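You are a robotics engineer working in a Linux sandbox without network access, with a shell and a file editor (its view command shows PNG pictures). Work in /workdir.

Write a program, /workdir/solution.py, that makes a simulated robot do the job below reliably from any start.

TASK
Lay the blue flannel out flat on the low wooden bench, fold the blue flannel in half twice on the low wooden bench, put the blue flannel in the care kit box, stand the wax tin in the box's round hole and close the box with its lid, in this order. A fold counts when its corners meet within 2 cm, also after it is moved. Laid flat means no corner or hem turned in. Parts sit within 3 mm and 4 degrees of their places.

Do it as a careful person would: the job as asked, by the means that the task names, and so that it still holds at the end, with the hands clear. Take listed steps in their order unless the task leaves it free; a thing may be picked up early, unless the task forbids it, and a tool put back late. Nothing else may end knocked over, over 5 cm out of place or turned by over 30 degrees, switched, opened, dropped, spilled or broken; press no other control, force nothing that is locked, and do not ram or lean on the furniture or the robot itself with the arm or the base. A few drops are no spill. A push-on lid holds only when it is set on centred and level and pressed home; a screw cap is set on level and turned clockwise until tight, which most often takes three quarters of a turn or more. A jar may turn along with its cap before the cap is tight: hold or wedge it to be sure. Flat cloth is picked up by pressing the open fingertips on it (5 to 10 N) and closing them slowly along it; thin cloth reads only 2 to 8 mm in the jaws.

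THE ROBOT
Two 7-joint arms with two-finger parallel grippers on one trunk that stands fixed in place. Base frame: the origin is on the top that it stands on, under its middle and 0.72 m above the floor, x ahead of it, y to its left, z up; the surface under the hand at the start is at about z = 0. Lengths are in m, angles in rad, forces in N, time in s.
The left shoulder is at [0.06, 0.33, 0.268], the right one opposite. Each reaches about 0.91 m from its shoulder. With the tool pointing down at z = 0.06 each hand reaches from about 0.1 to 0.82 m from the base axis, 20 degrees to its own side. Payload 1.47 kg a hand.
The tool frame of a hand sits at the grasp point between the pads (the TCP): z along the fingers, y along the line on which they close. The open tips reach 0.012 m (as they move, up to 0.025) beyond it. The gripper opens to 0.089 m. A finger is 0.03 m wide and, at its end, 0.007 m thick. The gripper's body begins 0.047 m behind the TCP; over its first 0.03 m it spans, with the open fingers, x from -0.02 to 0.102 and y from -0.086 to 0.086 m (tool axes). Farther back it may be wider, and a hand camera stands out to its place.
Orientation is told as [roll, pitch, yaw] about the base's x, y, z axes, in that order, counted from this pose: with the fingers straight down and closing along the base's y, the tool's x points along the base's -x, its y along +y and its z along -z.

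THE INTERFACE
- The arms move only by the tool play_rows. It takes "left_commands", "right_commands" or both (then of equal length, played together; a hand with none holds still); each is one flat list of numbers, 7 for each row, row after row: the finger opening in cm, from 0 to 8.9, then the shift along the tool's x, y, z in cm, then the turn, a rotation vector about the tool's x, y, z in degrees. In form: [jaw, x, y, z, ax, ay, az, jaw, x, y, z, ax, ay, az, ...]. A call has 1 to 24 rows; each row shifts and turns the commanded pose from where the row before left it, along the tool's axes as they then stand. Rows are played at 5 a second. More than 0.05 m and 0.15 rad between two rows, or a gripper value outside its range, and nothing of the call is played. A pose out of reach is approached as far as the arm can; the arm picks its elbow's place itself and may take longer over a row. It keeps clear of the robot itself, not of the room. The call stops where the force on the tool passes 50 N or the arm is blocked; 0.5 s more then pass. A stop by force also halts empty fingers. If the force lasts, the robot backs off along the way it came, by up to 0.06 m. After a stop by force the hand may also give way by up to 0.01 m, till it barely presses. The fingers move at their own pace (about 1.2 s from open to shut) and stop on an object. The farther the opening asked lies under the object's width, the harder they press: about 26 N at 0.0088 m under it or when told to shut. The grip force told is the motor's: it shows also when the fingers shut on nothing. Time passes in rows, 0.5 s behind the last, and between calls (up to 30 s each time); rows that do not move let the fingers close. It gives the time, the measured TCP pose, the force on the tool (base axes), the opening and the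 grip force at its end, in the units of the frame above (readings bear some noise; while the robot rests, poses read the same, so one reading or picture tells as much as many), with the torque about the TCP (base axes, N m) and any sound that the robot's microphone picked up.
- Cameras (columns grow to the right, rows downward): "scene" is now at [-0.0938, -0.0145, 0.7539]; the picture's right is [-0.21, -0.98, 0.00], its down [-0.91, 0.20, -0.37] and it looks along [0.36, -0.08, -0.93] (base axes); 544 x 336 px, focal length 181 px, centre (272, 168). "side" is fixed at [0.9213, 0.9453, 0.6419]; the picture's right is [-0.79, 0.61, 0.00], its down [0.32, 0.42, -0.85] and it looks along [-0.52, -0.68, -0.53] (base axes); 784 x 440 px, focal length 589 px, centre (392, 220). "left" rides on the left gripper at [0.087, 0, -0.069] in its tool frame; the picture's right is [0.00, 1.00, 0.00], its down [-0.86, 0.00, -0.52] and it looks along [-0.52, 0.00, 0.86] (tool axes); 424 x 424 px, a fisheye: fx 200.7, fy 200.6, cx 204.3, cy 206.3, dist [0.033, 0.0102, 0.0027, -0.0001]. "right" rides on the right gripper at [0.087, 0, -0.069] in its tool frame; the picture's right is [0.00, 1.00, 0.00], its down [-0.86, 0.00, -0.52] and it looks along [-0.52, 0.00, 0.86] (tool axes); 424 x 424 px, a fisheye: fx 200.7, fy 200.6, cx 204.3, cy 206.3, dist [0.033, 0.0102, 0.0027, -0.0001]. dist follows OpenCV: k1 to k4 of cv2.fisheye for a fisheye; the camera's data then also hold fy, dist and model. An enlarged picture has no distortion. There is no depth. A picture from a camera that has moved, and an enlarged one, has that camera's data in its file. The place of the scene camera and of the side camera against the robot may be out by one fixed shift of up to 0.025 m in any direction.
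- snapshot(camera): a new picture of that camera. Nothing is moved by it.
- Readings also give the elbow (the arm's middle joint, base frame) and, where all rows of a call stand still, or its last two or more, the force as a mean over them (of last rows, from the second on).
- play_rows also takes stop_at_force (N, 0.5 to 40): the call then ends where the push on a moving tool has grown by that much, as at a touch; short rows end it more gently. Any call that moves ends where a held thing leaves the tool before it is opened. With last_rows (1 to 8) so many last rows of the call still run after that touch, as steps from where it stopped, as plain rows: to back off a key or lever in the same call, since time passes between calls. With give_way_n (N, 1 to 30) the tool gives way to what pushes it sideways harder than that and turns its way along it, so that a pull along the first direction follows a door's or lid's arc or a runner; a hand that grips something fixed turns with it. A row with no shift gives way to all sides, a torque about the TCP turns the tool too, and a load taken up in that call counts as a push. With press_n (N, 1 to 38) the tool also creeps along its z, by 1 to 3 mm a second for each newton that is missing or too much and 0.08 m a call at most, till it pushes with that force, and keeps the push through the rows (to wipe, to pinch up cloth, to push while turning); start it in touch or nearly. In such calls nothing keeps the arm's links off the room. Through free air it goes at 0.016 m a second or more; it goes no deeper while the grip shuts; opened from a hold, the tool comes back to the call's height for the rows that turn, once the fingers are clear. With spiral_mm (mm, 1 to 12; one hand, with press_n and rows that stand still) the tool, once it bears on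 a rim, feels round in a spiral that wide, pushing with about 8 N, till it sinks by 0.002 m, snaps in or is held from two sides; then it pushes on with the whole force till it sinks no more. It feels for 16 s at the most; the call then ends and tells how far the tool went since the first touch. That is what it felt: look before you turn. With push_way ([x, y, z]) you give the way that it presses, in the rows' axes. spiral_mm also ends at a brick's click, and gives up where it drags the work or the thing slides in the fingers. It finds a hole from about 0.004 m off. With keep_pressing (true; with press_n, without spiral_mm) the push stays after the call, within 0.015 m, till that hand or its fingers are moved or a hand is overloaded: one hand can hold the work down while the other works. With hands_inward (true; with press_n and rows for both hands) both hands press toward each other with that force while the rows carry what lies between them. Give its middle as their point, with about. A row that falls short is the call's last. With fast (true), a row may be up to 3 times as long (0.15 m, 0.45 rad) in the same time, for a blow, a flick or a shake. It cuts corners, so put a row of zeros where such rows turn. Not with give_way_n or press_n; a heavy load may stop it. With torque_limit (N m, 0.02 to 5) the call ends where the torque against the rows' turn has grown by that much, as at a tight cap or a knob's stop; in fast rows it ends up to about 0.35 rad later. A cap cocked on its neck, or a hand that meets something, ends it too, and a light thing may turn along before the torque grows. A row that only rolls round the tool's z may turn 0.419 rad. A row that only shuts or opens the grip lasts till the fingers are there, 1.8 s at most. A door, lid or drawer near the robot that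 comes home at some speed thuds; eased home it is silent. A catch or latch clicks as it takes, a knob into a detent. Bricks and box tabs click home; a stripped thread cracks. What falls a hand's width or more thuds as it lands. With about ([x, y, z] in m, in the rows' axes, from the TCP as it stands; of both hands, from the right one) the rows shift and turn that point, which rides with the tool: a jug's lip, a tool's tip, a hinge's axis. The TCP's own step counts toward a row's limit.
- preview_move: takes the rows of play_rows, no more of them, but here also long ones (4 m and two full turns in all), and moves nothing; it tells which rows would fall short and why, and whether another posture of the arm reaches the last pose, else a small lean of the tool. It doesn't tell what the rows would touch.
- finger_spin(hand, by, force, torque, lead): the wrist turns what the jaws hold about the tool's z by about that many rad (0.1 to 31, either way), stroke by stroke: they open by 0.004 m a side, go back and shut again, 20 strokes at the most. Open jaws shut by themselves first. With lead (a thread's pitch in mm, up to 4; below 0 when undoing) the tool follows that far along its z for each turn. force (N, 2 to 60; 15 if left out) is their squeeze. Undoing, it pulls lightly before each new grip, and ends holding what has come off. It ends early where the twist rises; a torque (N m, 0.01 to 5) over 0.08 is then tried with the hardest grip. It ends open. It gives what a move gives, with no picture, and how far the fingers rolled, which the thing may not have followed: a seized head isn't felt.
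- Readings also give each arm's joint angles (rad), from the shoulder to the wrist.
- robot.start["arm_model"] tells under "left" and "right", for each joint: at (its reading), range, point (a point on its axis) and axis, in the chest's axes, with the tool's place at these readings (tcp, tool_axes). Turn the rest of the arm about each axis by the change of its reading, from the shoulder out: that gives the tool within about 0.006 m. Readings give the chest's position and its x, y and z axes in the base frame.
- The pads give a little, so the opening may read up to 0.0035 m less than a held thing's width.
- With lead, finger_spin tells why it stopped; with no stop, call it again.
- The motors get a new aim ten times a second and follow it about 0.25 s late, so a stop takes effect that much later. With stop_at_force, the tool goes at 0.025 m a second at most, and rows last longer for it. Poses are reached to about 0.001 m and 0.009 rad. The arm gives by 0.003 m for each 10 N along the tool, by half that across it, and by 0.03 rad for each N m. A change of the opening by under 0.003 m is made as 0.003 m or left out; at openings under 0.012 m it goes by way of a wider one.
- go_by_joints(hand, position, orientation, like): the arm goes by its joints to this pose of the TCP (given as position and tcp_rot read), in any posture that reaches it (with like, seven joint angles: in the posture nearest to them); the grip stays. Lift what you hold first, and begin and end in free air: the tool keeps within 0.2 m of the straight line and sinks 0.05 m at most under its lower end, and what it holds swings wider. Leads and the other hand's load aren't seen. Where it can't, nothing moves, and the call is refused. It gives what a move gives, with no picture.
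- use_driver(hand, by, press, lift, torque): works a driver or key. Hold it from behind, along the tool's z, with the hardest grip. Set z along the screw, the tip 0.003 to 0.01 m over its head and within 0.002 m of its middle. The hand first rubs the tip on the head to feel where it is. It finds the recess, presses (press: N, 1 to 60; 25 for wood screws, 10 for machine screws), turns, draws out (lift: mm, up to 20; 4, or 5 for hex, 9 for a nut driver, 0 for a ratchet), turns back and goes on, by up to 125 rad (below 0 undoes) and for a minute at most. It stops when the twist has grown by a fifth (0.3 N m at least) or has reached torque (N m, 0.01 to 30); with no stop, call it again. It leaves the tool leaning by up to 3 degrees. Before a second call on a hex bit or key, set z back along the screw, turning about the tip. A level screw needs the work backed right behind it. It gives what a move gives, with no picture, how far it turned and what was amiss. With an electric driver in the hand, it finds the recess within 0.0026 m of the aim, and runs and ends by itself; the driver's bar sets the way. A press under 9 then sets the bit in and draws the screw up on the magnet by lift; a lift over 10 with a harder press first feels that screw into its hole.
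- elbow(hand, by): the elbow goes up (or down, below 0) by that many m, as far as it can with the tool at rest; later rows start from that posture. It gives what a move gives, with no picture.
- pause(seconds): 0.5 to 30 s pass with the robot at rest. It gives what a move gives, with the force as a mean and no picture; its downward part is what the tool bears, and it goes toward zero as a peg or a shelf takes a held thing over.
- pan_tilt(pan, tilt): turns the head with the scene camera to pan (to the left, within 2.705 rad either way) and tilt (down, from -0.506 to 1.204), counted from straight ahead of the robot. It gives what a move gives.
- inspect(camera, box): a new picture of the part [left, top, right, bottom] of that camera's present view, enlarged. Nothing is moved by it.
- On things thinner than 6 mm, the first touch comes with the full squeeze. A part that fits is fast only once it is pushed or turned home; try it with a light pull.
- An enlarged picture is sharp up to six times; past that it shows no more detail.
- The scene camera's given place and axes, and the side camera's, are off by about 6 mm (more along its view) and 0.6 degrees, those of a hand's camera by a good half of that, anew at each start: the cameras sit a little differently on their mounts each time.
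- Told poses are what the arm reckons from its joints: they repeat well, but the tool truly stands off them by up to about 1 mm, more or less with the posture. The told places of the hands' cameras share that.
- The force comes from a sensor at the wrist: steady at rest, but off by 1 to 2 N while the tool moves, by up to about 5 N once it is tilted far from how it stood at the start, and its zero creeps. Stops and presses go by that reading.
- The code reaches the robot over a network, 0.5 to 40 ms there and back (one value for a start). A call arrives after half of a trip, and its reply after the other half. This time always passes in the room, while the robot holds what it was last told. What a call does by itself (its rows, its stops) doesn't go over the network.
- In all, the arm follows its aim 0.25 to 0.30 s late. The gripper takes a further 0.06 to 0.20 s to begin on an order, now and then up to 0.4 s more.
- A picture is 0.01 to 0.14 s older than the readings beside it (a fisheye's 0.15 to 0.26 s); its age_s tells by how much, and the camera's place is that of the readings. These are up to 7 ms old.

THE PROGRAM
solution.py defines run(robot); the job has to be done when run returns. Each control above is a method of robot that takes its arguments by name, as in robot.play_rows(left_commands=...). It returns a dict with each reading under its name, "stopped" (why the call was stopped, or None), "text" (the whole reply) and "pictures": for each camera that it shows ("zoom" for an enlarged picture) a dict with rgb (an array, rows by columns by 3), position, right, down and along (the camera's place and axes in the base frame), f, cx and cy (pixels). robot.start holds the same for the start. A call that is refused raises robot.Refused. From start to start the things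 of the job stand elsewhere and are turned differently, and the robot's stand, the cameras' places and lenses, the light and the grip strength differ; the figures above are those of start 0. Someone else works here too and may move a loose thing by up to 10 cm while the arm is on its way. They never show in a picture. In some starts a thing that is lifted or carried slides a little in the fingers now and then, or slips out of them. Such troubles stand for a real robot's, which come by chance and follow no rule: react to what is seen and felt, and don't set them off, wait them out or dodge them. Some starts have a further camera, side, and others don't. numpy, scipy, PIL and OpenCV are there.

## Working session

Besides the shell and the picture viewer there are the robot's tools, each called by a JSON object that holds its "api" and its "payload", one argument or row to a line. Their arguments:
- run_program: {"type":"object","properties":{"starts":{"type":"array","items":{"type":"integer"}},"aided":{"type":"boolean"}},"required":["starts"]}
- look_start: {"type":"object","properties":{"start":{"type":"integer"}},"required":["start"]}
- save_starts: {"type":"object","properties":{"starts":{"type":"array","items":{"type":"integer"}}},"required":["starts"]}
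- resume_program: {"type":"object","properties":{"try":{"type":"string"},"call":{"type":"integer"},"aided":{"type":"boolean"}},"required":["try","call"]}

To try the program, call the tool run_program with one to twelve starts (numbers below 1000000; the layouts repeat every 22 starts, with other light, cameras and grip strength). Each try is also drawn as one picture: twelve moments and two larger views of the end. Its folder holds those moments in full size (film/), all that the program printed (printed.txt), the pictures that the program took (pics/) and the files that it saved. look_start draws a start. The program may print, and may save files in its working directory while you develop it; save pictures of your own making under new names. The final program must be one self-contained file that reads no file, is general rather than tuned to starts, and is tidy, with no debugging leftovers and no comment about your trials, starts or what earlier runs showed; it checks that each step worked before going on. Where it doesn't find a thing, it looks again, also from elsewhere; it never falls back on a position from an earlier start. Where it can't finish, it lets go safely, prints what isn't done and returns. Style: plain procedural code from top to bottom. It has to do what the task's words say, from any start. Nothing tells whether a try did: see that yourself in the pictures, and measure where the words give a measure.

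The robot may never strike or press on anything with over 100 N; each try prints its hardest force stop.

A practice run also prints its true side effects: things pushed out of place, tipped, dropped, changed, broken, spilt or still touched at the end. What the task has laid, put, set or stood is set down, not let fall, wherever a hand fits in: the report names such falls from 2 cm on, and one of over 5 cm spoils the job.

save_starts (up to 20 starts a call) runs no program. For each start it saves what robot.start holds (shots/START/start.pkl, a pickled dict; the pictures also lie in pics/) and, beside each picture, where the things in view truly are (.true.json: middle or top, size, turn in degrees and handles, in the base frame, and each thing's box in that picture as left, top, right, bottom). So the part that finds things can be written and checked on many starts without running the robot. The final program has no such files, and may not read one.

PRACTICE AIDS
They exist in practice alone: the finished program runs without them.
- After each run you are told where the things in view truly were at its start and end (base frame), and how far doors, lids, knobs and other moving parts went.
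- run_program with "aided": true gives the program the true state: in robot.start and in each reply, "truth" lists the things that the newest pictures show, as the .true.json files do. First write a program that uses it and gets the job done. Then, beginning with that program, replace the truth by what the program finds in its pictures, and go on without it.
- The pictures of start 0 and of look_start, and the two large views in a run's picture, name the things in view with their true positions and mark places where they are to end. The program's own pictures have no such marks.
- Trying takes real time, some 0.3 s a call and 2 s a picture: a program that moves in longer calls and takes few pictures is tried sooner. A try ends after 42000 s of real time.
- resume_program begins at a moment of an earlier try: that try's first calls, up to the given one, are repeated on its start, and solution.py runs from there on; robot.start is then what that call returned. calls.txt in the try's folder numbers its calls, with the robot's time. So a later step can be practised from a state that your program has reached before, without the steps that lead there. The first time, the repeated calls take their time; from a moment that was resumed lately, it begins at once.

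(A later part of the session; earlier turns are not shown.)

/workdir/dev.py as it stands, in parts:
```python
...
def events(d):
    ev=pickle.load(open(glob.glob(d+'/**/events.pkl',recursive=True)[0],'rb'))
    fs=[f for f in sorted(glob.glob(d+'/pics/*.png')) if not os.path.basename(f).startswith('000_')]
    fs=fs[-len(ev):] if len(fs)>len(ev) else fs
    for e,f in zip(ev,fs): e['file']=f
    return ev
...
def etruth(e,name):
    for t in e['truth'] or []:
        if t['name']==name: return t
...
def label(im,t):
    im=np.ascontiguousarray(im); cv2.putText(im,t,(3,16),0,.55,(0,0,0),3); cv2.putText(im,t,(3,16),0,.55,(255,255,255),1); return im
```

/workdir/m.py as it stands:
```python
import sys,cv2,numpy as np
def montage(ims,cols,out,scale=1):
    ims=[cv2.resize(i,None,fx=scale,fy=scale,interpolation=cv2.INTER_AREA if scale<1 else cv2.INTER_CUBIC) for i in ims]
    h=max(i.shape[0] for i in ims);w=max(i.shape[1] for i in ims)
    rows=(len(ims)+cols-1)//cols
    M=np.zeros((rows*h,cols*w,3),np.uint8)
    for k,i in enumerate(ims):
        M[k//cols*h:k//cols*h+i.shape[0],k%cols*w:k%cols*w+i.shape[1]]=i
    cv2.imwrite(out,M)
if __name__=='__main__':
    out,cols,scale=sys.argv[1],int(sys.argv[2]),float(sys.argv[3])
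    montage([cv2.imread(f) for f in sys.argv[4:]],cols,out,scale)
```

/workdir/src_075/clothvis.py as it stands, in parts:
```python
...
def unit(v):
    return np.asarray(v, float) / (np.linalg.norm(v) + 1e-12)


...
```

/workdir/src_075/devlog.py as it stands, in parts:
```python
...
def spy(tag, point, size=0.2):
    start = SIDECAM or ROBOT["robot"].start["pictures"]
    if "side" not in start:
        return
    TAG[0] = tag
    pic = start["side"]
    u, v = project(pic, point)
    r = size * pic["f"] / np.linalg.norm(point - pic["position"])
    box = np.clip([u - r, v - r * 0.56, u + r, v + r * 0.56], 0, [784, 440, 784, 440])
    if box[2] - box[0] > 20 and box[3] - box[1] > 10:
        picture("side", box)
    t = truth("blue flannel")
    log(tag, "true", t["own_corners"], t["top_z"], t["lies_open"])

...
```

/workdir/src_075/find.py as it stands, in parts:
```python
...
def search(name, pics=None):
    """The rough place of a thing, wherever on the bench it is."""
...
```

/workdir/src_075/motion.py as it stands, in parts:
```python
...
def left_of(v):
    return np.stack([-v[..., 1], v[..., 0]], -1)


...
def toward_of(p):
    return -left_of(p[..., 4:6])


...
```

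```bash
cd /workdir; for d in runs/075_start*; do echo "== ${d:14}"; awk '/STAT/{f=1} f' $d/log.txt | grep -v -E '^    (released|down)' | cut -c1-210; done
```

```text
== 199
[ 509.0  2591] STAT @25
 
 30s sNone a0.30 [102 116] o0.29 z60: pair(l2* r3)drag37 tease r3(60,30):54 
 62s sNone a0.36 [ 89 121 157 188] o0.36 z59: pair(l2* r3)drag0 (60,54)z0.9 l3.2 (60,60)z-0.6 r2.8 span262 
 134s sNone a0.97 D19/14 [277 284 287 291] o0.95 z15: hem0 305 lx:41/rx:41 
 156s s0 a1.00 D20/20 [287 291 293 294] o0.98 z7: diag 13 in45 pull13.9 
 178s s0 a0.98 D-9/-10 [286 286 293 293] o0.96 z7: l2.8/r2.8 sym-129,-128,129,130 l2.8/r2.8 
 219s s1 a0.51 [2 5] o0.51 z12: hem l axis14 far-301 l(z-0.5 Fz11.8 Fo-0.2 inner0.52) r(z-2.7 Fz12.0 Fo-1.2 inner0.63) l6.6/r6.3 
    lifted w4.6/5.9 top34 0(-5 3 z1) 1(-256 -1 z15) 2(-255 5 z21) 3(-5 3 z3) l4.6/r5.9 
    left w52.8/52.8 top18 0(0 4 z1) 1(-10 -2 z16) 2(-1 0 z14) 3(-0 5 z2) 
 259s s2 a0.27 [19] o0.27 z18: L159 0(3 2 z1) 1(-7 -4 z16) 2(2 -1 z14) 3(3 3 z2) l5.3 
    scooped w5.3 top37 0(2 2 z1) 1(-7 -4 z16) 2(2 -2 z15) 3(2 4 z2) 
    lifted w2.4 top53 0(3 3 z1) 1(-7 -5 z16) 2(2 -2 z16) 3(2 4 z2) 
 290s s3 a0.26 [34] o0.26 z30: L160 0(7 1 z6) 1(-21 3 z25) 2(7 -4 z23) 3(7 1 z8) 
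    pressed w0.0 top30 0(7 0 z6) 1(-21 4 z15) 2(7 -5 z22) 3(7 1 z8) @300
 l52.2 !! stopped in row 5 (left hand): the held thing left the tool;  l0.0 !! the fingers missed l50.4 !! stopped in row 24 (left hand): the held thing left the tool;  l50.0 held x-1.8 z-11.0 s1.05/1.28 touch2
 lid z12.4 t0.5 l24.1 held x-0.0 z2.5 a-0.1 s0.94 touch3.9 spiral-1.1 lid z50.1 t0.2 top48.5 pressed48.5 @507

== 200
[ 437.3  2404] STAT @22
 
 27s sNone a0.28 [ 89 100] o0.28 z64: pair(l2 r3*)drag10 tease l2(42,24):70 tease r3(60,44):59 share0.86 
 63s sNone a0.31 [ 93 103] o0.32 z56: pair(l2* r3)drag0 tease l2(28,16):70 tease r3(60,30):46 share0.40 
 95s sNone a0.31 [ 84 103] o0.31 z46: pair(l2* r3)drag0 (36,20)z0.5 l4.5 (44,50)z0.6 r2.8 span266 
 167s sNone a0.95 D16/18 [278 280 288 293] o0.94 z16: hem0 283 lx:39/rx:39 
 192s s0 a0.99 D18/18 [288 289 293 295] o0.98 z8: diag 13 in45 pull13.3 
 216s s0 a0.97 D-9/-9 [286 289 289 294] o0.96 z9: l3.1/r2.8 sym-130,-131,127,131 l3.1/r2.8 
 256s s1 a0.51 [3 7] o0.51 z11: hem l axis18 far-298 l(z-1.7 Fz12.5 Fo-2.2 inner0.64) r(z-2.0 Fz12.4 Fo-1.5 inner0.65) l3.6/r6.7 
    lifted w3.6/6.4 top41 0(-9 -1 z1) 1(-251 -9 z21) 2(-252 2 z26) 3(-9 -0 z4) l3.6/r6.4 
    left w52.4/52.4 top20 0(-6 -1 z1) 1(-7 -8 z16) 2(6 -4 z12) 3(-6 -0 z3) 
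 295s s2 a0.27 [16] o0.26 z20: L159 0(-3 2 z1) 1(-4 -5 z16) 2(9 -1 z12) 3(-3 3 z3) l11.2 
    scooped w11.2 top21 0(-3 1 z1) 1(-2 -4 z16) 2(8 0 z14) 3(-3 3 z4) 
    lifted w3.6 top55 0(-2 3 z1) 1(-4 -6 z16) 2(9 -1 z14) 3(-2 4 z4) 
 325s s3 a0.26 [24] o0.26 z24: L155 0(4 2 z6) 1(-12 -2 z24) 2(6 -2 z23) 3(2 2 z11) 
    pressed w0.0 top24 0(4 2 z6) 1(-13 -3 z22) 2(7 -2 z22) 3(2 2 z10) @335
 l52.1 held x0.7 z-13.0 s1.03/1.03 touch9.1 spiral-3.7 top36.4 tin off1.8 0(4 2 z6) 1(-13 -3 z22) 2(7 -2 z22) 3(2 2 z10) @389
 lid z11.4 t0.6 l24.1 held x1.1 z0.8 a-0.1 s0.97 touch0.3 lid z48.7 t0.2 top47.6 pressed47.6 @435

== 201
[ 445.8  2434] STAT @24
 
 32s sNone a0.30 [ 97 108] o0.29 z58: pair(l2* r3)drag35 tease l2(60,32):70 tease r3(60,18):70 share0.62 
 66s sNone a0.35 [117 119] o0.34 z52: pair(l2* rx)drag209 tease l2(24,46):70 
 92s sNone a0.38 [108 119] o0.37 z47: pair(l2* r3)drag0 (24,60)z0.3 l3.2 (60,46)z0.3 r2.7 span267 
 166s sNone a0.95 D21/16 [272 285 289 293] o0.93 z16: hem0 303 lx:48/rx:48 
 188s s0 a1.00 D23/22 [284 290 293 294] o0.98 z7: diag 13 in45 pull14.7 
 209s s0 a0.98 D-7/-11 [287 290 291 291] o0.96 z7: l2.7/r2.7 sym-130,-128,127,129 l2.7/r2.7 
 250s s1 a0.52 [3 4] o0.51 z12: hem l axis14 far-300 l(z-1.7 Fz12.3 Fo-1.8 inner0.62) r(z-2.3 Fz13.0 Fo-1.7 inner0.64) l4.5/r6.7 
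    lifted w4.0/6.5 top40 0(-11 5 z1) 1(-265 1 z8) 2(-254 4 z23) 3(-12 4 z4) l4.0/r6.5 
    left w53.5/52.7 top19 0(-6 3 z1) 1(3 -2 z9) 2(9 -2 z8) 3(-6 4 z3) 
 290s s2 a0.27 [17] o0.27 z19: L158 0(-6 2 z1) 1(4 -3 z9) 2(9 -2 z8) 3(-6 3 z3) l6.5 
    scooped w6.5 top27 0(-6 2 z1) 1(3 -2 z9) 2(9 -2 z8) 3(-6 2 z3) 
    lifted w4.5 top55 0(-5 4 z1) 1(2 -4 z11) 2(8 -4 z11) 3(-5 4 z3) 
 317s s3 a0.26 [19] o0.26 z25: L156 0(1 4 z6) 1(-4 -3 z19) 2(3 -3 z23) 3(-1 3 z10) 
    pressed w0.0 top25 0(0 4 z6) 1(-5 -2 z17) 2(5 -4 z20) 3(-0 3 z9) @329
 l51.5 held x5.3 z-11.0 s1.20/1.11 touch9.9 spiral0.1 top36.5 tin off1.0 0(1 4 z6) 1(-5 -2 z17) 2(5 -5 z20) 3(-1 3 z9) @372
 lid z12.2 t0.6 l24.0 !! stopped in row 6 (left hand): the held thing left the tool;  lid z12.2 t0.9 l24.0 held x-0.4 z0.4 a-0.3 s1.00 touch0.0 lid z49.5 t0.5 top47.5 pressed47.5 @443

== 204
[ 484.1  2836] STAT @25
 
 30s sNone a0.35 [ 89 111] o0.35 z52: pair(l2* rx)drag194 tease l2(60,28):70 
 58s sNone a0.32 [ 89 111] o0.33 z54: pair(l2* rx)drag138 (32,48)z0.2 l2.9 pair(lx* r3)drag0 (60,60)z0.2 r2.9 span257 
 147s sNone a0.83 [212 279 282 292] o0.81 z30: pair(l1* r0)drag0 (60,60)z0.5 l3.6 (60,60)z0.1 r2.9 span251 
 212s sNone a0.95 D27/25 [258 284 291 297] o0.94 z24: hem0 300 lx:43/rx:35 
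 232s s0 a1.01 D13/11 [292 294 294 295] o1.00 z8: diag 13 in45 pull10.9 
 254s s0 a0.99 D-7/-8 [289 291 291 292] o0.98 z8: l2.9/r2.9 sym-125,-129,129,132 l2.9/r2.9 
 296s s1 a0.52 [3 6] o0.52 z11: hem l axis15 far-302 l(z-1.3 Fz11.7 Fo-0.5 inner0.52) r(z-2.2 Fz12.9 Fo-1.7 inner0.64) l3.6/r4.4 
    lifted w3.6/4.4 top43 0(-12 2 z2) 1(-258 -4 z24) 2(-258 5 z33) 3(-10 2 z3) l3.6/r4.4 
    left w53.2/52.8 top20 0(-10 3 z1) 1(-3 -8 z15) 2(5 -3 z12) 3(-7 5 z2) 
 333s s2 a0.28 [20] o0.27 z20: L160 0(-6 4 z1) 1(1 -7 z15) 2(9 -3 z12) 3(-4 6 z2) l4.7 
    scooped w4.7 top30 0(-7 3 z1) 1(2 -6 z14) 2(10 -2 z11) 3(-5 5 z3) 
    lifted w3.6 top60 0(-6 5 z1) 1(1 -7 z15) 2(9 -3 z12) 3(-4 5 z3) 
 362s s3 a0.26 [20] o0.26 z26: L157 0(2 4 z7) 1(-9 -3 z22) 2(4 -6 z23) 3(2 4 z10) 
    pressed w0.0 top26 0(2 4 z7) 1(-9 -2 z20) 2(4 -6 z21) 3(3 4 z9) @372
 l0.0 !! the fingers missed l50.0 held x1.1 z-13.0 s0.98/0.92 touch0.2 top36.3 tin off2.0 0(2 3 z7) 1(-9 -2 z20) 2(4 -5 z21) 3(3 4 z9) @435
 lid z10.5 t0.3 l23.9 held x0.4 z-0.0 a0.0 s0.96 touch0.3 lid z48.2 t0.2 top47.5 pressed47.5 @481

== 205
[ 418.9  2262] STAT @25
 
 30s sNone a0.28 [ 73 106] o0.28 z55: pair(l2* r3)drag0 tease l2(60,26):70 
 57s sNone a0.35 [ 87 106] o0.36 z51: pair(l2* r3)drag0 (60,40)z-0.1 l2.9 (60,60)z-0.3 r2.9 span257 
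 133s sNone a0.97 D18/17 [277 285 286 290] o0.97 z15: hem0 304 lx:41/rx:41 
 155s s0 a0.99 D21/22 [286 290 290 294] o0.98 z7: diag 13 in45 pull14.8 
 178s s0 a0.98 D-9/-8 [287 289 290 291] o0.97 z8: l2.9/r2.9 sym-130,-129,127,130 l2.9/r2.9 
 220s s1 a0.52 [2 4] o0.52 z11: hem l axis12 far-300 l(z-1.6 Fz12.8 Fo-1.7 inner0.74) r(z-2.2 Fz11.8 Fo-1.0 inner0.60) l4.1/r4.9 
    lifted w4.1/4.9 top40 0(-12 2 z1) 1(-263 1 z7) 2(-255 4 z23) 3(-11 1 z3) l4.1/r4.9 
    left w52.5/52.8 top18 0(-11 2 z1) 1(3 -1 z9) 2(7 2 z8) 3(-11 2 z3) 
 261s s2 a0.27 [19] o0.27 z18: L158 0(-8 1 z1) 1(6 -2 z9) 2(10 0 z8) 3(-8 1 z3) l4.9 
    scooped w4.9 top29 0(-8 0 z1) 1(6 -2 z9) 2(9 1 z9) 3(-8 1 z3) 
    lifted w4.1 top60 0(-6 1 z1) 1(4 -3 z10) 2(8 1 z9) 3(-6 2 z3) 
 290s s3 a0.25 [16] o0.25 z30: L153 0(4 -1 z6) 1(-2 -1 z21) 2(-3 3 z20) 3(1 -1 z10) 
    pressed w0.0 top30 0(4 -1 z6) 1(-3 -1 z17) 2(-2 3 z17) 3(1 -1 z9) @300
 l51.6 !! stopped in row 19 (left hand): the held thing left the tool;  l51.6 held x0.4 z-13.0 s1.12/0.97 touch0.4 top36.4 tin off1.9 0(4 -1 z6) 1(-3 -1 z17) 2(-2 3 z17) 3(1 -1 z9) @369
 lid z10.3 t0.4 l24.1 held x0.3 z0.8 a-0.0 s1.00 touch-0.8 lid z48.2 t0.5 top47.5 pressed47.5 @417

== 206
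[ 372.4  2104] STAT @22
 
 27s sNone a0.33 [ 95 110] o0.33 z54: pair(l2* r3)drag0 tease l2(60,30):58 
 54s sNone a0.37 [108 117] o0.37 z52: pair(l2* r3)drag0 (60,44)z0.2 l2.6 (60,60)z0.3 r2.6 span257 
 120s sNone a0.95 D19/22 [271 286 287 289] o0.95 z15: hem0 292 lx:46/rx:46 
 144s s0 a0.99 D12/9 [287 287 294 295] o0.98 z7: diag 13 in45 pull10.3 
 164s s0 a1.00 D-6/-8 [289 293 293 296] o1.00 z7: l2.3/r2.6 sym-131,-129,128,130 l2.3/r2.6 
 206s s1 a0.52 [5 6] o0.52 z10: hem l axis15 far-298 l(z-1.6 Fz12.9 Fo-1.4 inner0.62) r(z-2.1 Fz12.1 Fo-1.4 inner0.57) l9.6/r5.3 
    lifted w4.0/5.3 top40 0(-13 -1 z1) 1(-263 -7 z7) 2(-252 1 z25) 3(-11 -0 z6) l4.0/r5.3 
    left w52.5/53.1 top18 0(-11 -0 z1) 1(2 -4 z9) 2(7 0 z9) 3(-8 1 z3) 
 245s s2 a0.28 [19] o0.27 z18: L159 0(-8 0 z1) 1(5 -3 z9) 2(9 1 z9) 3(-6 2 z3) l4.3 
    scooped w4.3 top29 0(-8 -0 z1) 1(6 -2 z11) 2(10 1 z11) 3(-7 1 z5) 
    lifted w4.0 top57 0(-9 0 z1) 1(5 -3 z9) 2(11 1 z8) 3(-7 2 z4) 
 274s s3 a0.25 [14] o0.26 z29: L153 0(2 -0 z6) 1(-0 0 z20) 2(3 1 z20) 3(-5 -1 z10) 
    pressed w0.0 top29 0(1 -1 z6) 1(1 0 z17) 2(4 1 z17) 3(-6 -1 z10) @284
 l50.8 held x-0.7 z-13.0 s1.04/0.94 touch0.1 top36.1 tin off0.5 0(1 -1 z6) 1(1 0 z17) 2(4 1 z17) 3(-6 -1 z10) @325
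 lid z11.3 t0.7 l24.1 held x1.4 z1.2 a0.2 s1.00 touch-0.8 lid z48.6 t0.5 top47.4 pressed47.4 @370

== 208
[ 502.5  2600] STAT @23
 
 28s sNone a0.33 [ 96 108] o0.32 z53: pair(l2 r3*)drag0 tease l2(24,38):70 tease r3(60,46):70 share0.54 
 65s sNone a0.35 [108 115] o0.34 z49: pair(l2* r3)drag0 tease l2(44,16):54 
 94s sNone a0.38 [112 112] o0.38 z48: pair(l2* r3)drag0 (40,20)z0.6 l2.2 (60,48)z0.0 r3.0 span258 
 161s sNone a0.91 [234 287 289 294] o0.89 z28: hem0 295 lx:37/rx:50 
 187s sNone a0.99 D18/21 [279 291 294 295] o0.98 z13: hem1 281 lx:36/rx:36 
 210s s0 a1.02 D10/11 [292 293 295 295] o1.00 z7: diag 13 in45 pull11.1 
 234s s0 a1.00 D-6/-4 [290 291 293 293] o0.98 z7: l3.0/r3.0 sym-130,-130,129,130 l3.0/r3.0 
 276s s1 a0.52 [2 7] o0.51 z10: hem l axis10 far-300 l(z-1.1 Fz12.3 Fo-1.4 inner0.55) r(z-2.2 Fz10.4 Fo-0.6 inner0.53) l4.4/r4.4 
    lifted w4.4/4.4 top41 0(-11 2 z1) 1(-255 -2 z17) 2(-256 8 z20) 3(-11 2 z3) l4.1/r4.4 
    left w52.9/52.9 top24 0(-9 4 z1) 1(-12 2 z14) 2(2 6 z12) 3(-10 5 z3) 
 314s s2 a0.27 [16] o0.26 z24: L158 0(-2 -0 z1) 1(-5 -3 z14) 2(10 2 z12) 3(-2 1 z3) l6.3 
    scooped w6.3 top25 0(-3 0 z1) 1(-4 -4 z14) 2(9 2 z12) 3(-3 1 z3) 
    lifted w4.4 top52 0(-2 1 z1) 1(-5 -4 z15) 2(8 1 z14) 3(-2 1 z3) 
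 343s s3 a0.26 [21] o0.25 z31: L155 0(4 4 z6) 1(-9 -5 z21) 2(2 -2 z23) 3(3 3 z9) 
    pressed w0.0 top31 0(3 3 z6) 1(-9 -5 z21) 2(5 -1 z20) 3(1 2 z8) @354
 l51.1 !! stopped in row 11 (left hand): the held thing left the tool;  l52.2 !! stopped in row 14 (left hand): the held thing left the tool;  l51.4 held x1.4 z-13.0 s1.09/1.11 touch9.1 spiral2.6 top36.7 tin of
 lid z10.9 t0.3 l24.1 held x0.2 z0.6 a0.0 s1.00 touch0.2 lid z48.6 t0.1 top47.9 pressed47.9 @500

== 210
[ 562.9  3028] STAT @25
 
 31s sNone a0.34 [102 114] o0.34 z51: pair(l2* r3)drag0 tease l2(60,30):70 tease r3(60,46):70 share0.42 
 65s sNone a0.36 [114 118] o0.35 z51: pair(l2* r3)drag0 tease l2(30,36):70 
 93s sNone a0.37 [115 132 166 192] o0.35 z45: pair(l2* r3)drag0 (26,46)z1.2 l2.7 (48,60)z0.5 r2.7 span262 
 169s sNone a0.80 [197 274 279 294] o0.79 z26: pair(l1* r0)drag0 (60,60)z1.1 l2.7 (60,60)z0.6 r2.7 span251 
 236s s0 a0.98 D14/17 [283 286 287 297] o0.97 z11: hem0 287 lx:31/rx:31 
 258s s0 a1.01 D8/10 [292 293 295 297] o1.00 z8: diag 13 in45 pull10.6 
 281s s0 a1.00 D-14/-13 [289 294 294 294] o0.98 z7: diag 20 in45 pull6.0 
 303s s0 a1.01 D-7/-6 [293 295 296 298] o0.99 z7: l2.7/r4.8 sym-126,-131,131,133 l2.7/r2.4 
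 346s s1 a0.53 [2 4] o0.52 z9: hem l axis13 far-303 l(z-0.6 Fz11.9 Fo-1.2 inner0.56) r(z-1.7 Fz12.7 Fo-1.3 inner0.63) l6.0/r4.8 
    lifted w6.0/4.0 top40 0(-14 4 z1) 1(-254 -1 z23) 2(-257 4 z25) 3(-13 5 z3) l6.0/r4.0 
    left w53.6/52.8 top19 0(-16 5 z1) 1(1 -5 z14) 2(6 -2 z12) 3(-12 8 z2) 
 388s s2 a0.28 [26] o0.28 z19: L163 0(-11 4 z1) 1(6 -7 z14) 2(12 -4 z12) 3(-7 7 z2) l10.8 
    scooped w10.8 top33 0(-10 3 z1) 1(6 -6 z14) 2(12 -3 z12) 3(-8 6 z2) 
    lifted w10.4 top55 0(-11 3 z1) 1(6 -6 z14) 2(12 -4 z12) 3(-7 6 z2) 
 415s s3 a0.27 [23] o0.26 z30: L157 0(-6 0 z6) 1(4 -3 z24) 2(9 -3 z19) 3(-7 6 z6) 
    pressed w0.0 top30 0(-7 1 z6) 1(6 -4 z18) 2(10 -3 z17) 3(-8 6 z6) @427
 l51.6 !! stopped in row 13 (left hand): the held thing left the tool;  l51.6 held x-0.7 z-13.0 s1.13/1.18 touch9.3 spiral0.2 top37.2 tin off3.7 0(-7 1 z6) 1(5 -4 z18) 2(9 -3 z17) 3(-7 6 z6) @494
 lid z11.6 t0.3 l24.0 held x0.2 z-0.2 a-0.2 s1.00 touch2.2 spiral-3.0 lid z49.8 t0.2 top48.6 pressed48.6 @561

== 211
[ 397.1  2227] STAT @24
 
 29s sNone a0.29 [ 97 117] o0.28 z55: pair(l2* r3)drag39 tease l2(60,24):70 tease r3(60,42):70 share0.65 
 63s sNone a0.36 [110 125 140 207] o0.36 z56: pair(l2* r3)drag0 (40,56)z-0.1 l2.8 (60,60)z0.3 r2.8 span262 
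 136s sNone a0.96 D17/12 [275 282 289 293] o0.95 z15: hem0 306 lx:44/rx:44 refused 
 160s s0 a1.00 D18/18 [289 290 294 296] o1.00 z8: diag 13 in45 pull13.2 
 180s s0 a0.98 D-8/-9 [287 290 292 294] o0.96 z7: l3.2/r2.8 sym-129,-129,127,131 l3.2/r2.8 
 219s s1 a0.52 [3 6] o0.51 z12: hem l axis13 far-300 l(z-2.0 Fz12.6 Fo-1.8 inner0.66) r(z-2.3 Fz11.8 Fo-0.3 inner0.64) l4.0/r6.4 
    lifted w3.6/6.0 top40 0(-12 4 z1) 1(-266 -7 z7) 2(-255 2 z24) 3(-11 4 z2) l3.6/r6.0 
    left w52.8/52.8 top18 0(-9 3 z1) 1(7 -4 z11) 2(12 -1 z11) 3(-7 5 z3) 
 258s s2 a0.28 [23] o0.27 z18: L159 0(-10 3 z1) 1(7 -5 z11) 2(11 -2 z11) 3(-8 4 z3) l5.2 
    scooped w5.2 top27 0(-9 2 z1) 1(6 -4 z10) 2(11 -1 z10) 3(-8 4 z3) 
    lifted w4.4 top54 0(-6 4 z1) 1(3 -6 z13) 2(8 -3 z13) 3(-5 5 z2) 
 286s s3 a0.26 [22] o0.26 z25: L157 0(-1 7 z6) 1(-2 -7 z21) 2(3 -6 z23) 3(0 5 z8) 
    pressed w0.0 top25 0(-2 7 z6) 1(-2 -6 z17) 2(5 -6 z19) 3(-1 5 z8) @296
 l51.2 held x0.0 z-13.0 s1.06/0.92 touch8.3 spiral-5.2 top35.9 tin off1.5 0(-2 7 z6) 1(-2 -7 z17) 2(4 -6 z19) 3(-1 5 z8) @350
 lid z10.5 t0.6 l24.0 held x-1.4 z4.2 a-0.0 s0.85 touch-1.0 lid z48.0 t0.2 top46.8 pressed46.8 @394

== 213
[ 469.6  2674] STAT @25
 
 30s sNone a0.29 [ 81 108] o0.29 z58: pair(l2* rx)drag220 tease l2(60,20):70 
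 58s sNone a0.35 [ 95 107] o0.35 z44: pair(l2* rx)drag205 tease l2(60,16):70 
 85s sNone a0.40 [110 123 180 204] o0.40 z37: pair(l2* rx)drag229 (60,52)z0.3 l3.0 pair(lx* r0)drag0 (60,22)z3.9 tease r0(60,22):70 pair(lx* r3)drag0 (60,60)z-0.5 r2.2 span264 
 206s sNone a0.94 D26/24 [270 272 291 292] o0.93 z18: hem0 277 lx:47/rx:41 
 232s s0 a0.99 D17/14 [288 290 291 294] o0.98 z9: diag 13 in45 pull11.9 
 255s s0 a0.98 D-5/-7 [286 289 292 293] o0.97 z8: l2.2/r3.0 sym-130,-129,128,131 l2.2/r3.0 
 295s s1 a0.51 [4 8] o0.51 z12: hem l axis12 far-296 l(z-1.9 Fz12.0 Fo-1.9 inner0.63) r(z-2.1 Fz12.1 Fo-1.3 inner0.55) l7.8/r5.9 
    lifted w3.7/4.8 top40 0(-9 1 z1) 1(-261 -6 z9) 2(-250 1 z24) 3(-12 1 z7) l3.7/r4.8 
    left w52.9/52.9 top19 0(-4 1 z1) 1(5 -3 z9) 2(13 -1 z10) 3(-7 3 z2) 
 335s s2 a0.27 [22] o0.26 z19: L160 0(-6 1 z1) 1(3 -3 z9) 2(11 -1 z10) 3(-9 3 z2) l6.3 
    scooped w6.3 top27 0(-7 1 z1) 1(4 -3 z9) 2(12 -0 z10) 3(-9 2 z2) 
    lifted w4.1 top55 0(-5 2 z1) 1(2 -3 z9) 2(10 -2 z11) 3(-7 3 z2) 
 366s s3 a0.25 [17] o0.26 z25: L153 0(2 2 z6) 1(-5 -2 z21) 2(2 -2 z22) 3(0 2 z11) 
    pressed w0.0 top25 0(1 2 z6) 1(-5 -1 z15) 2(4 -2 z19) 3(-1 2 z10) @378
 l52.2 held x0.0 z-15.0 s1.00/0.95 touch-0.8 top36.2 tin off1.9 0(1 2 z6) 1(-5 -1 z15) 2(4 -2 z19) 3(-1 2 z10) @418
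 lid z11.9 t0.5 l24.1 held x1.0 z1.8 a0.6 s0.97 touch0.1 lid z48.2 t0.2 top47.2 pressed47.2 @468

== 214
[ 424.8  2249] STAT @23
 
 28s sNone a0.25 [ 89 118] o0.25 z54: pair(l2* r3)drag63 tease l2(26,56):70 tease r3(60,48):70 share0.85 refused 
 64s sNone a0.40 [107 127 198 202] o0.41 z45: pair(l2* r3)drag0 (60,60)z-0.3 l2.4 (60,60)z-0.7 r2.4 span262 
 126s sNone a0.96 D18/24 [275 286 287 289] o0.95 z15: hem0 291 lx:44/rx:44 
 147s s0 a1.00 D12/12 [286 287 295 297] o0.99 z10: diag 13 in45 pull11.5 
 167s s0 a1.00 D-7/-6 [288 292 295 296] o0.99 z7: l2.8/r2.8 sym-131,-128,127,130 l2.8/r2.8 
 214s s1 a0.52 [5 5] o0.52 z11: hem l axis14 far-300 l(z-1.9 Fz12.9 Fo-1.2 inner0.82) r(z-2.7 Fz11.2 Fo-1.3 inner0.63) l3.5/r5.9 
    lifted w3.5/5.9 top40 0(-11 -3 z1) 1(-265 -15 z14) 2(-255 -1 z24) 3(-9 -0 z3) l3.5/r5.9 
    left w53.2/52.8 top18 0(-8 -3 z1) 1(10 -5 z7) 2(14 -1 z5) 3(-5 1 z3) 
 255s s2 a0.28 [23] o0.28 z18: L159 0(-11 -1 z1) 1(7 -3 z7) 2(11 1 z5) 3(-8 3 z3) l7.3 
    scooped w7.3 top31 0(-11 -2 z1) 1(8 -2 z6) 2(12 2 z4) 3(-9 1 z3) 
    lifted w5.3 top59 0(-8 -1 z1) 1(4 -3 z9) 2(10 1 z9) 3(-6 3 z5) 
 285s s3 a0.25 [19] o0.25 z27: L152 0(1 2 z6) 1(-4 -4 z23) 2(1 -1 z24) 3(2 2 z9) 
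    pressed w0.0 top27 0(-1 2 z6) 1(-4 -4 z19) 2(3 -0 z21) 3(1 2 z9) @296
 !! stopped in row 4 (left hand): the force on the tool changed by as much as was asked;  l51.4 held x0.4 z-13.0 s1.04/0.77 touch8.3 spiral0.9 top36.1 tin off0.9 0(-0 1 z6) 1(-4 -4 z19) 2(3 -0 z21) 3(1 3 z9) @3
 lid z11.3 t0.8 l24.1 held x-0.2 z0.0 a0.3 s0.97 touch0.3 lid z48.5 t0.4 top47.2 pressed47.2 @423

== 218
[ 415.7  2400] STAT @23
 
 28s sNone a0.32 [ 69 104] o0.32 z66: pair(l2* rx)drag222 tease l2(60,28):70 
 56s sNone a0.42 [ 91 104] o0.42 z66: pair(l2* rx)drag148 (60,60)z0.1 l2.7 pair(lx* r3)drag0 (60,60)z0.2 r2.7 span257 
 145s sNone a0.98 D19/14 [278 282 289 289] o0.96 z15: hem0 304 lx:40/rx:40 
 166s s0 a1.00 D17/17 [289 291 292 294] o0.98 z7: diag 13 in45 pull12.9 
 186s s0 a0.98 D-11/-11 [286 288 290 291] o0.96 z8: l3.2/r2.7 sym-129,-130,127,132 l2.7/r2.7 
 227s s1 a0.52 [2 4] o0.52 z9: hem l axis14 far-300 l(z-1.3 Fz13.0 Fo-0.8 inner0.53) r(z-2.0 Fz11.4 Fo-0.6 inner0.50) l4.1/r5.9 
    lifted w4.1/5.9 top41 0(-11 3 z1) 1(-263 0 z8) 2(-254 3 z24) 3(-9 3 z3) l4.1/r5.9 
    left w53.2/53.2 top17 0(-7 3 z1) 1(2 0 z12) 2(6 0 z12) 3(-5 3 z3) 
 268s s2 a0.27 [17] o0.27 z17: L158 0(-6 1 z1) 1(3 -2 z12) 2(7 -2 z12) 3(-4 2 z3) l5.9 
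    scooped w5.9 top25 0(-6 1 z1) 1(3 -2 z13) 2(8 -1 z13) 3(-4 2 z3) 
    lifted w4.3 top56 0(-5 2 z1) 1(2 -3 z12) 2(7 -2 z13) 3(-4 3 z3) 
 296s s3 a0.26 [17] o0.26 z23: L153 0(2 1 z6) 1(-5 1 z19) 2(2 -2 z23) 3(2 1 z9) 
    pressed w0.0 top23 0(2 1 z6) 1(-6 1 z16) 2(4 -2 z19) 3(1 1 z8) @306
 l51.3 held x-0.7 z-13.0 s1.07/1.02 touch7.3 spiral-5.4 top36.5 tin off1.5 0(1 1 z6) 1(-6 0 z16) 2(4 -2 z19) 3(1 1 z8) @363
 lid z11.3 t0.8 l24.0 held x1.6 z0.3 a-0.3 s1.00 touch0.4 lid z48.5 t0.2 top47.7 pressed47.7 @413
```

```bash
cd /workdir; python3 - <<'E'
exec(open('/workdir/dev.py').read())
ims=[]
for s in (199,200,204,208,210,201,205,206,211,213,214,218):
    ev=events('runs/075_start%d'%s)
    row=[]
    for tag in ('flap lifted','flap down','flap released','flap left'):
        e=[e for e in ev if e['tag']==tag and e['camera']=='left'][0]
        im=cv2.imread(e['file']); im=(255*(im/255.)**0.7).astype(np.uint8)
        row.append(label(cv2.resize(im,(250,250),interpolation=cv2.INTER_AREA),'%d %s'%(s,tag[5:])))
    ims.append(np.vstack(row[:3]))
cv2.imwrite('/tmp/a.png',np.vstack([np.hstack(ims[:6]),np.hstack(ims[6:])]))
E
for d in runs/075_start*; do echo "== ${d:14}"; awk '/STAT/{f=1} f' $d/log.txt | grep -E '^    (lifted w[0-9.]*/|released|down|left)' | cut -c1-110; done
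```

```text
== 199
    lifted w4.6/5.9 top34 0(-5 3 z1) 1(-256 -1 z15) 2(-255 5 z21) 3(-5 3 z3) l4.6/r5.9 
    down w4.6/5.9 top33 0(-4 3 z1) 1(-47 -4 z14) 2(-47 1 z20) 3(-3 4 z3) 
    released w23.4/24.1 top21 0(-4 3 z1) 1(-29 -4 z21) 2(-13 -1 z21) 3(-3 5 z3) 
    left w52.8/52.8 top18 0(0 4 z1) 1(-10 -2 z16) 2(-1 0 z14) 3(-0 5 z2) 
== 200
    lifted w3.6/6.4 top41 0(-9 -1 z1) 1(-251 -9 z21) 2(-252 2 z26) 3(-9 -0 z4) l3.6/r6.4 
    down w3.6/6.4 top40 0(-8 -2 z1) 1(-45 -10 z19) 2(-45 1 z25) 3(-8 -1 z4) 
    released w23.5/24.4 top21 0(-8 -2 z1) 1(-27 -9 z19) 2(-6 -4 z20) 3(-8 -0 z5) 
    left w52.4/52.4 top20 0(-6 -1 z1) 1(-7 -8 z16) 2(6 -4 z12) 3(-6 -0 z3) 
== 201
    lifted w4.0/6.5 top40 0(-11 5 z1) 1(-265 1 z8) 2(-254 4 z23) 3(-12 4 z4) l4.0/r6.5 
    down w4.0/6.5 top38 0(-9 4 z1) 1(-58 -1 z9) 2(-47 1 z22) 3(-9 3 z5) 
    released w24.0/24.5 top20 0(-8 4 z1) 1(-4 -3 z15) 2(2 -2 z17) 3(-9 3 z3) 
    left w53.5/52.7 top19 0(-6 3 z1) 1(3 -2 z9) 2(9 -2 z8) 3(-6 4 z3) 
== 204
    lifted w3.6/4.4 top43 0(-12 2 z2) 1(-258 -4 z24) 2(-258 5 z33) 3(-10 2 z3) l3.6/r4.4 
    down w3.6/4.4 top40 0(-11 3 z2) 1(-45 -8 z22) 2(-46 2 z31) 3(-9 2 z4) 
    released w23.6/23.6 top22 0(-12 2 z1) 1(-23 -10 z22) 2(-3 -5 z20) 3(-9 3 z3) 
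    left w53.2/52.8 top20 0(-10 3 z1) 1(-3 -8 z15) 2(5 -3 z12) 3(-7 5 z2) 
== 205
    lifted w4.1/4.9 top40 0(-12 2 z1) 1(-263 1 z7) 2(-255 4 z23) 3(-11 1 z3) l4.1/r4.9 
    down w4.1/4.9 top39 0(-11 2 z1) 1(-57 -1 z8) 2(-46 1 z22) 3(-11 2 z4) 
    released w24.1/23.5 top21 0(-11 2 z1) 1(-4 -2 z17) 2(1 1 z19) 3(-11 2 z3) 
    left w52.5/52.8 top18 0(-11 2 z1) 1(3 -1 z9) 2(7 2 z8) 3(-11 2 z3) 
== 206
    lifted w4.0/5.3 top40 0(-13 -1 z1) 1(-263 -7 z7) 2(-252 1 z25) 3(-11 -0 z6) l4.0/r5.3 
    down w4.0/5.3 top39 0(-12 -1 z1) 1(-58 -6 z8) 2(-46 3 z24) 3(-10 -1 z6) 
    released w24.1/24.1 top21 0(-12 -1 z1) 1(-3 -5 z12) 2(3 -1 z15) 3(-10 -0 z5) 
    left w52.5/53.1 top18 0(-11 -0 z1) 1(2 -4 z9) 2(7 0 z9) 3(-8 1 z3) 
== 208
    lifted w4.4/4.4 top41 0(-11 2 z1) 1(-255 -2 z17) 2(-256 8 z20) 3(-11 2 z3) l4.1/r4.4 
    down w4.1/4.4 top40 0(-11 2 z1) 1(-48 -8 z16) 2(-49 1 z19) 3(-11 2 z3) 
    released w24.4/24.4 top24 0(-11 3 z1) 1(-32 -4 z19) 2(-10 2 z21) 3(-10 3 z3) 
    left w52.9/52.9 top24 0(-9 4 z1) 1(-12 2 z14) 2(2 6 z12) 3(-10 5 z3) 
== 210
    lifted w6.0/4.0 top40 0(-14 4 z1) 1(-254 -1 z23) 2(-257 4 z25) 3(-13 5 z3) l6.0/r4.0 
    down w6.0/4.0 top40 0(-14 4 z1) 1(-46 -2 z22) 2(-47 2 z24) 3(-13 5 z4) 
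    released w24.0/24.0 top23 0(-16 5 z1) 1(-12 -9 z23) 2(6 -4 z14) 3(-13 6 z2) 
    left w53.6/52.8 top19 0(-16 5 z1) 1(1 -5 z14) 2(6 -2 z12) 3(-12 8 z2) 
== 211
    lifted w3.6/6.0 top40 0(-12 4 z1) 1(-266 -7 z7) 2(-255 2 z24) 3(-11 4 z2) l3.6/r6.0 
    down w4.0/6.0 top40 0(-10 3 z1) 1(-58 -8 z8) 2(-46 -0 z25) 3(-8 4 z3) 
    released w24.0/24.0 top20 0(-10 3 z1) 1(0 -5 z15) 2(6 -3 z19) 3(-8 5 z2) 
    left w52.8/52.8 top18 0(-9 3 z1) 1(7 -4 z11) 2(12 -1 z11) 3(-7 5 z3) 
== 213
    lifted w3.7/4.8 top40 0(-9 1 z1) 1(-261 -6 z9) 2(-250 1 z24) 3(-12 1 z7) l3.7/r4.8 
    down w3.7/4.8 top39 0(-7 1 z1) 1(-60 -7 z11) 2(-48 0 z24) 3(-11 1 z10) 
    released w24.4/24.1 top21 0(-7 1 z1) 1(-1 -5 z13) 2(3 -2 z19) 3(-10 1 z3) 
    left w52.9/52.9 top19 0(-4 1 z1) 1(5 -3 z9) 2(13 -1 z10) 3(-7 3 z2) 
== 214
    lifted w3.5/5.9 top40 0(-11 -3 z1) 1(-265 -15 z14) 2(-255 -1 z24) 3(-9 -0 z3) l3.5/r5.9 
    down w3.5/5.9 top41 0(-10 -4 z1) 1(-58 -14 z15) 2(-47 -0 z25) 3(-8 0 z3) 
    released w23.4/24.1 top21 0(-11 -3 z1) 1(1 -5 z14) 2(9 0 z10) 3(-8 1 z3) 
    left w53.2/52.8 top18 0(-8 -3 z1) 1(10 -5 z7) 2(14 -1 z5) 3(-5 1 z3) 
== 218
    lifted w4.1/5.9 top41 0(-11 3 z1) 1(-263 0 z8) 2(-254 3 z24) 3(-9 3 z3) l4.1/r5.9 
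    down w4.1/5.9 top38 0(-8 3 z1) 1(-58 -1 z7) 2(-47 0 z21) 3(-7 1 z3) 
    released w24.0/24.0 top20 0(-8 3 z1) 1(-5 -2 z18) 2(-1 -2 z20) 3(-7 2 z3) 
    left w53.2/53.2 top17 0(-7 3 z1) 1(2 0 z12) 2(6 0 z12) 3(-5 3 z3) 
```

View /tmp/a.png

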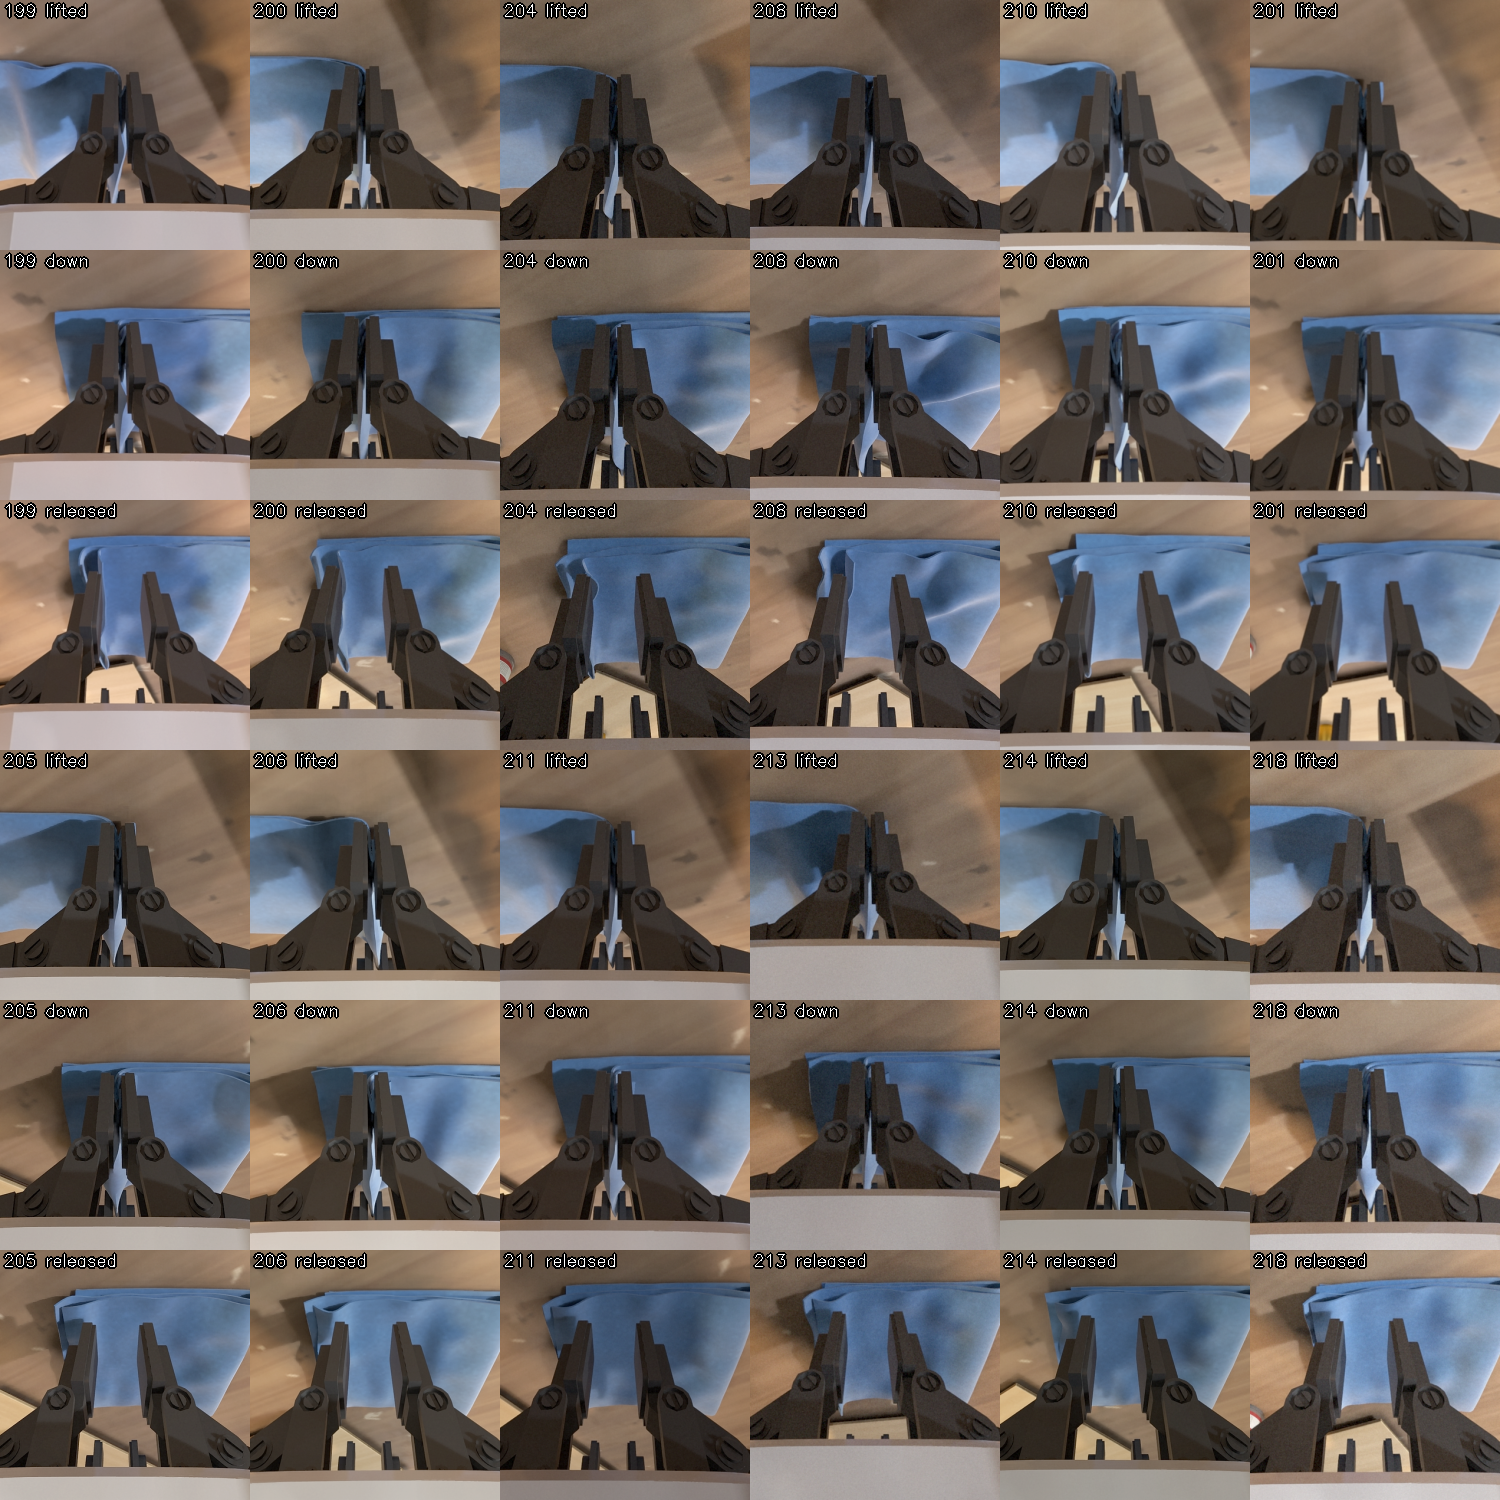

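```bash
cd /workdir; cat > /tmp/f2mode.py <<'E'
exec(open('/workdir/dev.py').read())
import re
def log(*a): pass
for d in ['075_start%d'%s for s in (199,200,204,208,210,201,205,206,211,213,214,218)]+['074_start180','074_start187']:
    T=open('runs/%s/log.txt'%d).read()
    m=list(re.finditer(r'\[ *([\d.]+) +\d+\] seen 1 true (\[\[.*\]\])',T))[0]
    t0=float(m[1]); ev=[e for e in events('runs/'+d) if e['tag']=='zoom' and abs(e['clock']-t0)<0.3][-1]
    oc=np.array(etruth(ev,'blue flannel')['own_corners'])
    o=T[m.end():]; o=o[o.index("over {"):]
    P=np.array(re.search(r"'left': \[array\(\[(.*?)\]\)",o,re.S)[1].split(','),float)
    out=unit(toward_of(P)); side=left_of(out)
    face=P[:2]+out*P[6]/2
    q=1000*np.c_[(oc[:,:2]-face)@out,(oc[:,:2]-face)@side,oc[:,2]]
    st=T[T.index('STAT'):]
    print(d[9:],'c1',q[1].round(1),'c2',q[2].round(1),'c0 %.0f'%q[0,0],re.search(r'l\(z.*?\)',st)[0],re.search(r'lifted w\S+ \S+ (0.*?\) 1.*?\))',st)[1])
E
python3 /tmp/f2mode.py; grep -n "play_rows" runs/075_start199/calls.txt | sed -n 1,3p | cut -c1-200
```

```text
199 c1 [-10.4   1.9   1. ] c2 [-9.1  6.7  1. ] c0 -306 l(z-0.5 Fz11.8 Fo-0.2 inner0.52) 0(-5 3 z1) 1(-256 -1 z15)
200 c1 [-4.7 -0.2  1. ] c2 [-5.7  6.4  4. ] c0 -300 l(z-1.7 Fz12.5 Fo-2.2 inner0.64) 0(-9 -1 z1) 1(-251 -9 z21)
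204 c1 [-6.   0.7  5. ] c2 [-7.6  6.3  5. ] c0 -302 l(z-1.3 Fz11.7 Fo-0.5 inner0.52) 0(-12 2 z2) 1(-258 -4 z24)
208 c1 [-6.1  3.1  1. ] c2 [-7.   9.4  4. ] c0 -302 l(z-1.1 Fz12.3 Fo-1.4 inner0.55) 0(-11 2 z1) 1(-255 -2 z17)
210 c1 [-4.4  6.5  1. ] c2 [-4.9  8.7  2. ] c0 -301 l(z-0.6 Fz11.9 Fo-1.2 inner0.56) 0(-14 4 z1) 1(-254 -1 z23)
201 c1 [-7.2  2.6  1. ] c2 [-7.1  6.8  2. ] c0 -303 l(z-1.7 Fz12.3 Fo-1.8 inner0.62) 0(-11 5 z1) 1(-265 1 z8)
205 c1 [-8.1  2.2  1. ] c2 [-7.3  6.1  1. ] c0 -303 l(z-1.6 Fz12.8 Fo-1.7 inner0.74) 0(-12 2 z1) 1(-263 1 z7)
206 c1 [-2.4  3.4  1. ] c2 [-5.2  8.3  1. ] c0 -298 l(z-1.6 Fz12.9 Fo-1.4 inner0.62) 0(-13 -1 z1) 1(-263 -7 z7)
211 c1 [-6.   1.9  1. ] c2 [-5.6  7.9  1. ] c0 -302 l(z-2.0 Fz12.6 Fo-1.8 inner0.66) 0(-12 4 z1) 1(-266 -7 z7)
213 c1 [-3.5  3.   1. ] c2 [-5.9  6.5  1. ] c0 -300 l(z-1.9 Fz12.0 Fo-1.9 inner0.63) 0(-9 1 z1) 1(-261 -6 z9)
214 c1 [-5.4  2.3  1. ] c2 [-5.2  7.4  1. ] c0 -300 l(z-1.9 Fz12.9 Fo-1.2 inner0.82) 0(-11 -3 z1) 1(-265 -15 z14)
218 c1 [-5.8  2.5  1. ] c2 [-6.7  6.8  1. ] c0 -301 l(z-1.3 Fz13.0 Fo-0.8 inner0.53) 0(-11 3 z1) 1(-263 0 z8)
180 c1 [-7.9  3.3  1. ] c2 [-7.   7.2  1. ] c0 -302 l(z-2.2 Fz13.4 Fo-2.2 inner0.72) 0(-10 1 z1) 1(-263 6 z5)
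187 c1 [-7.4  1.4  1. ] c2 [-7.1  6.5  1. ] c0 -303 l(z-1.5 Fz13.0 Fo-1.4 inner0.69) 0(-12 -2 z1) 1(-266 -11 z5)
3:3 5.5 s play_rows
6:6 9.3 s play_rows
9:9 13.1 s play_rows
```

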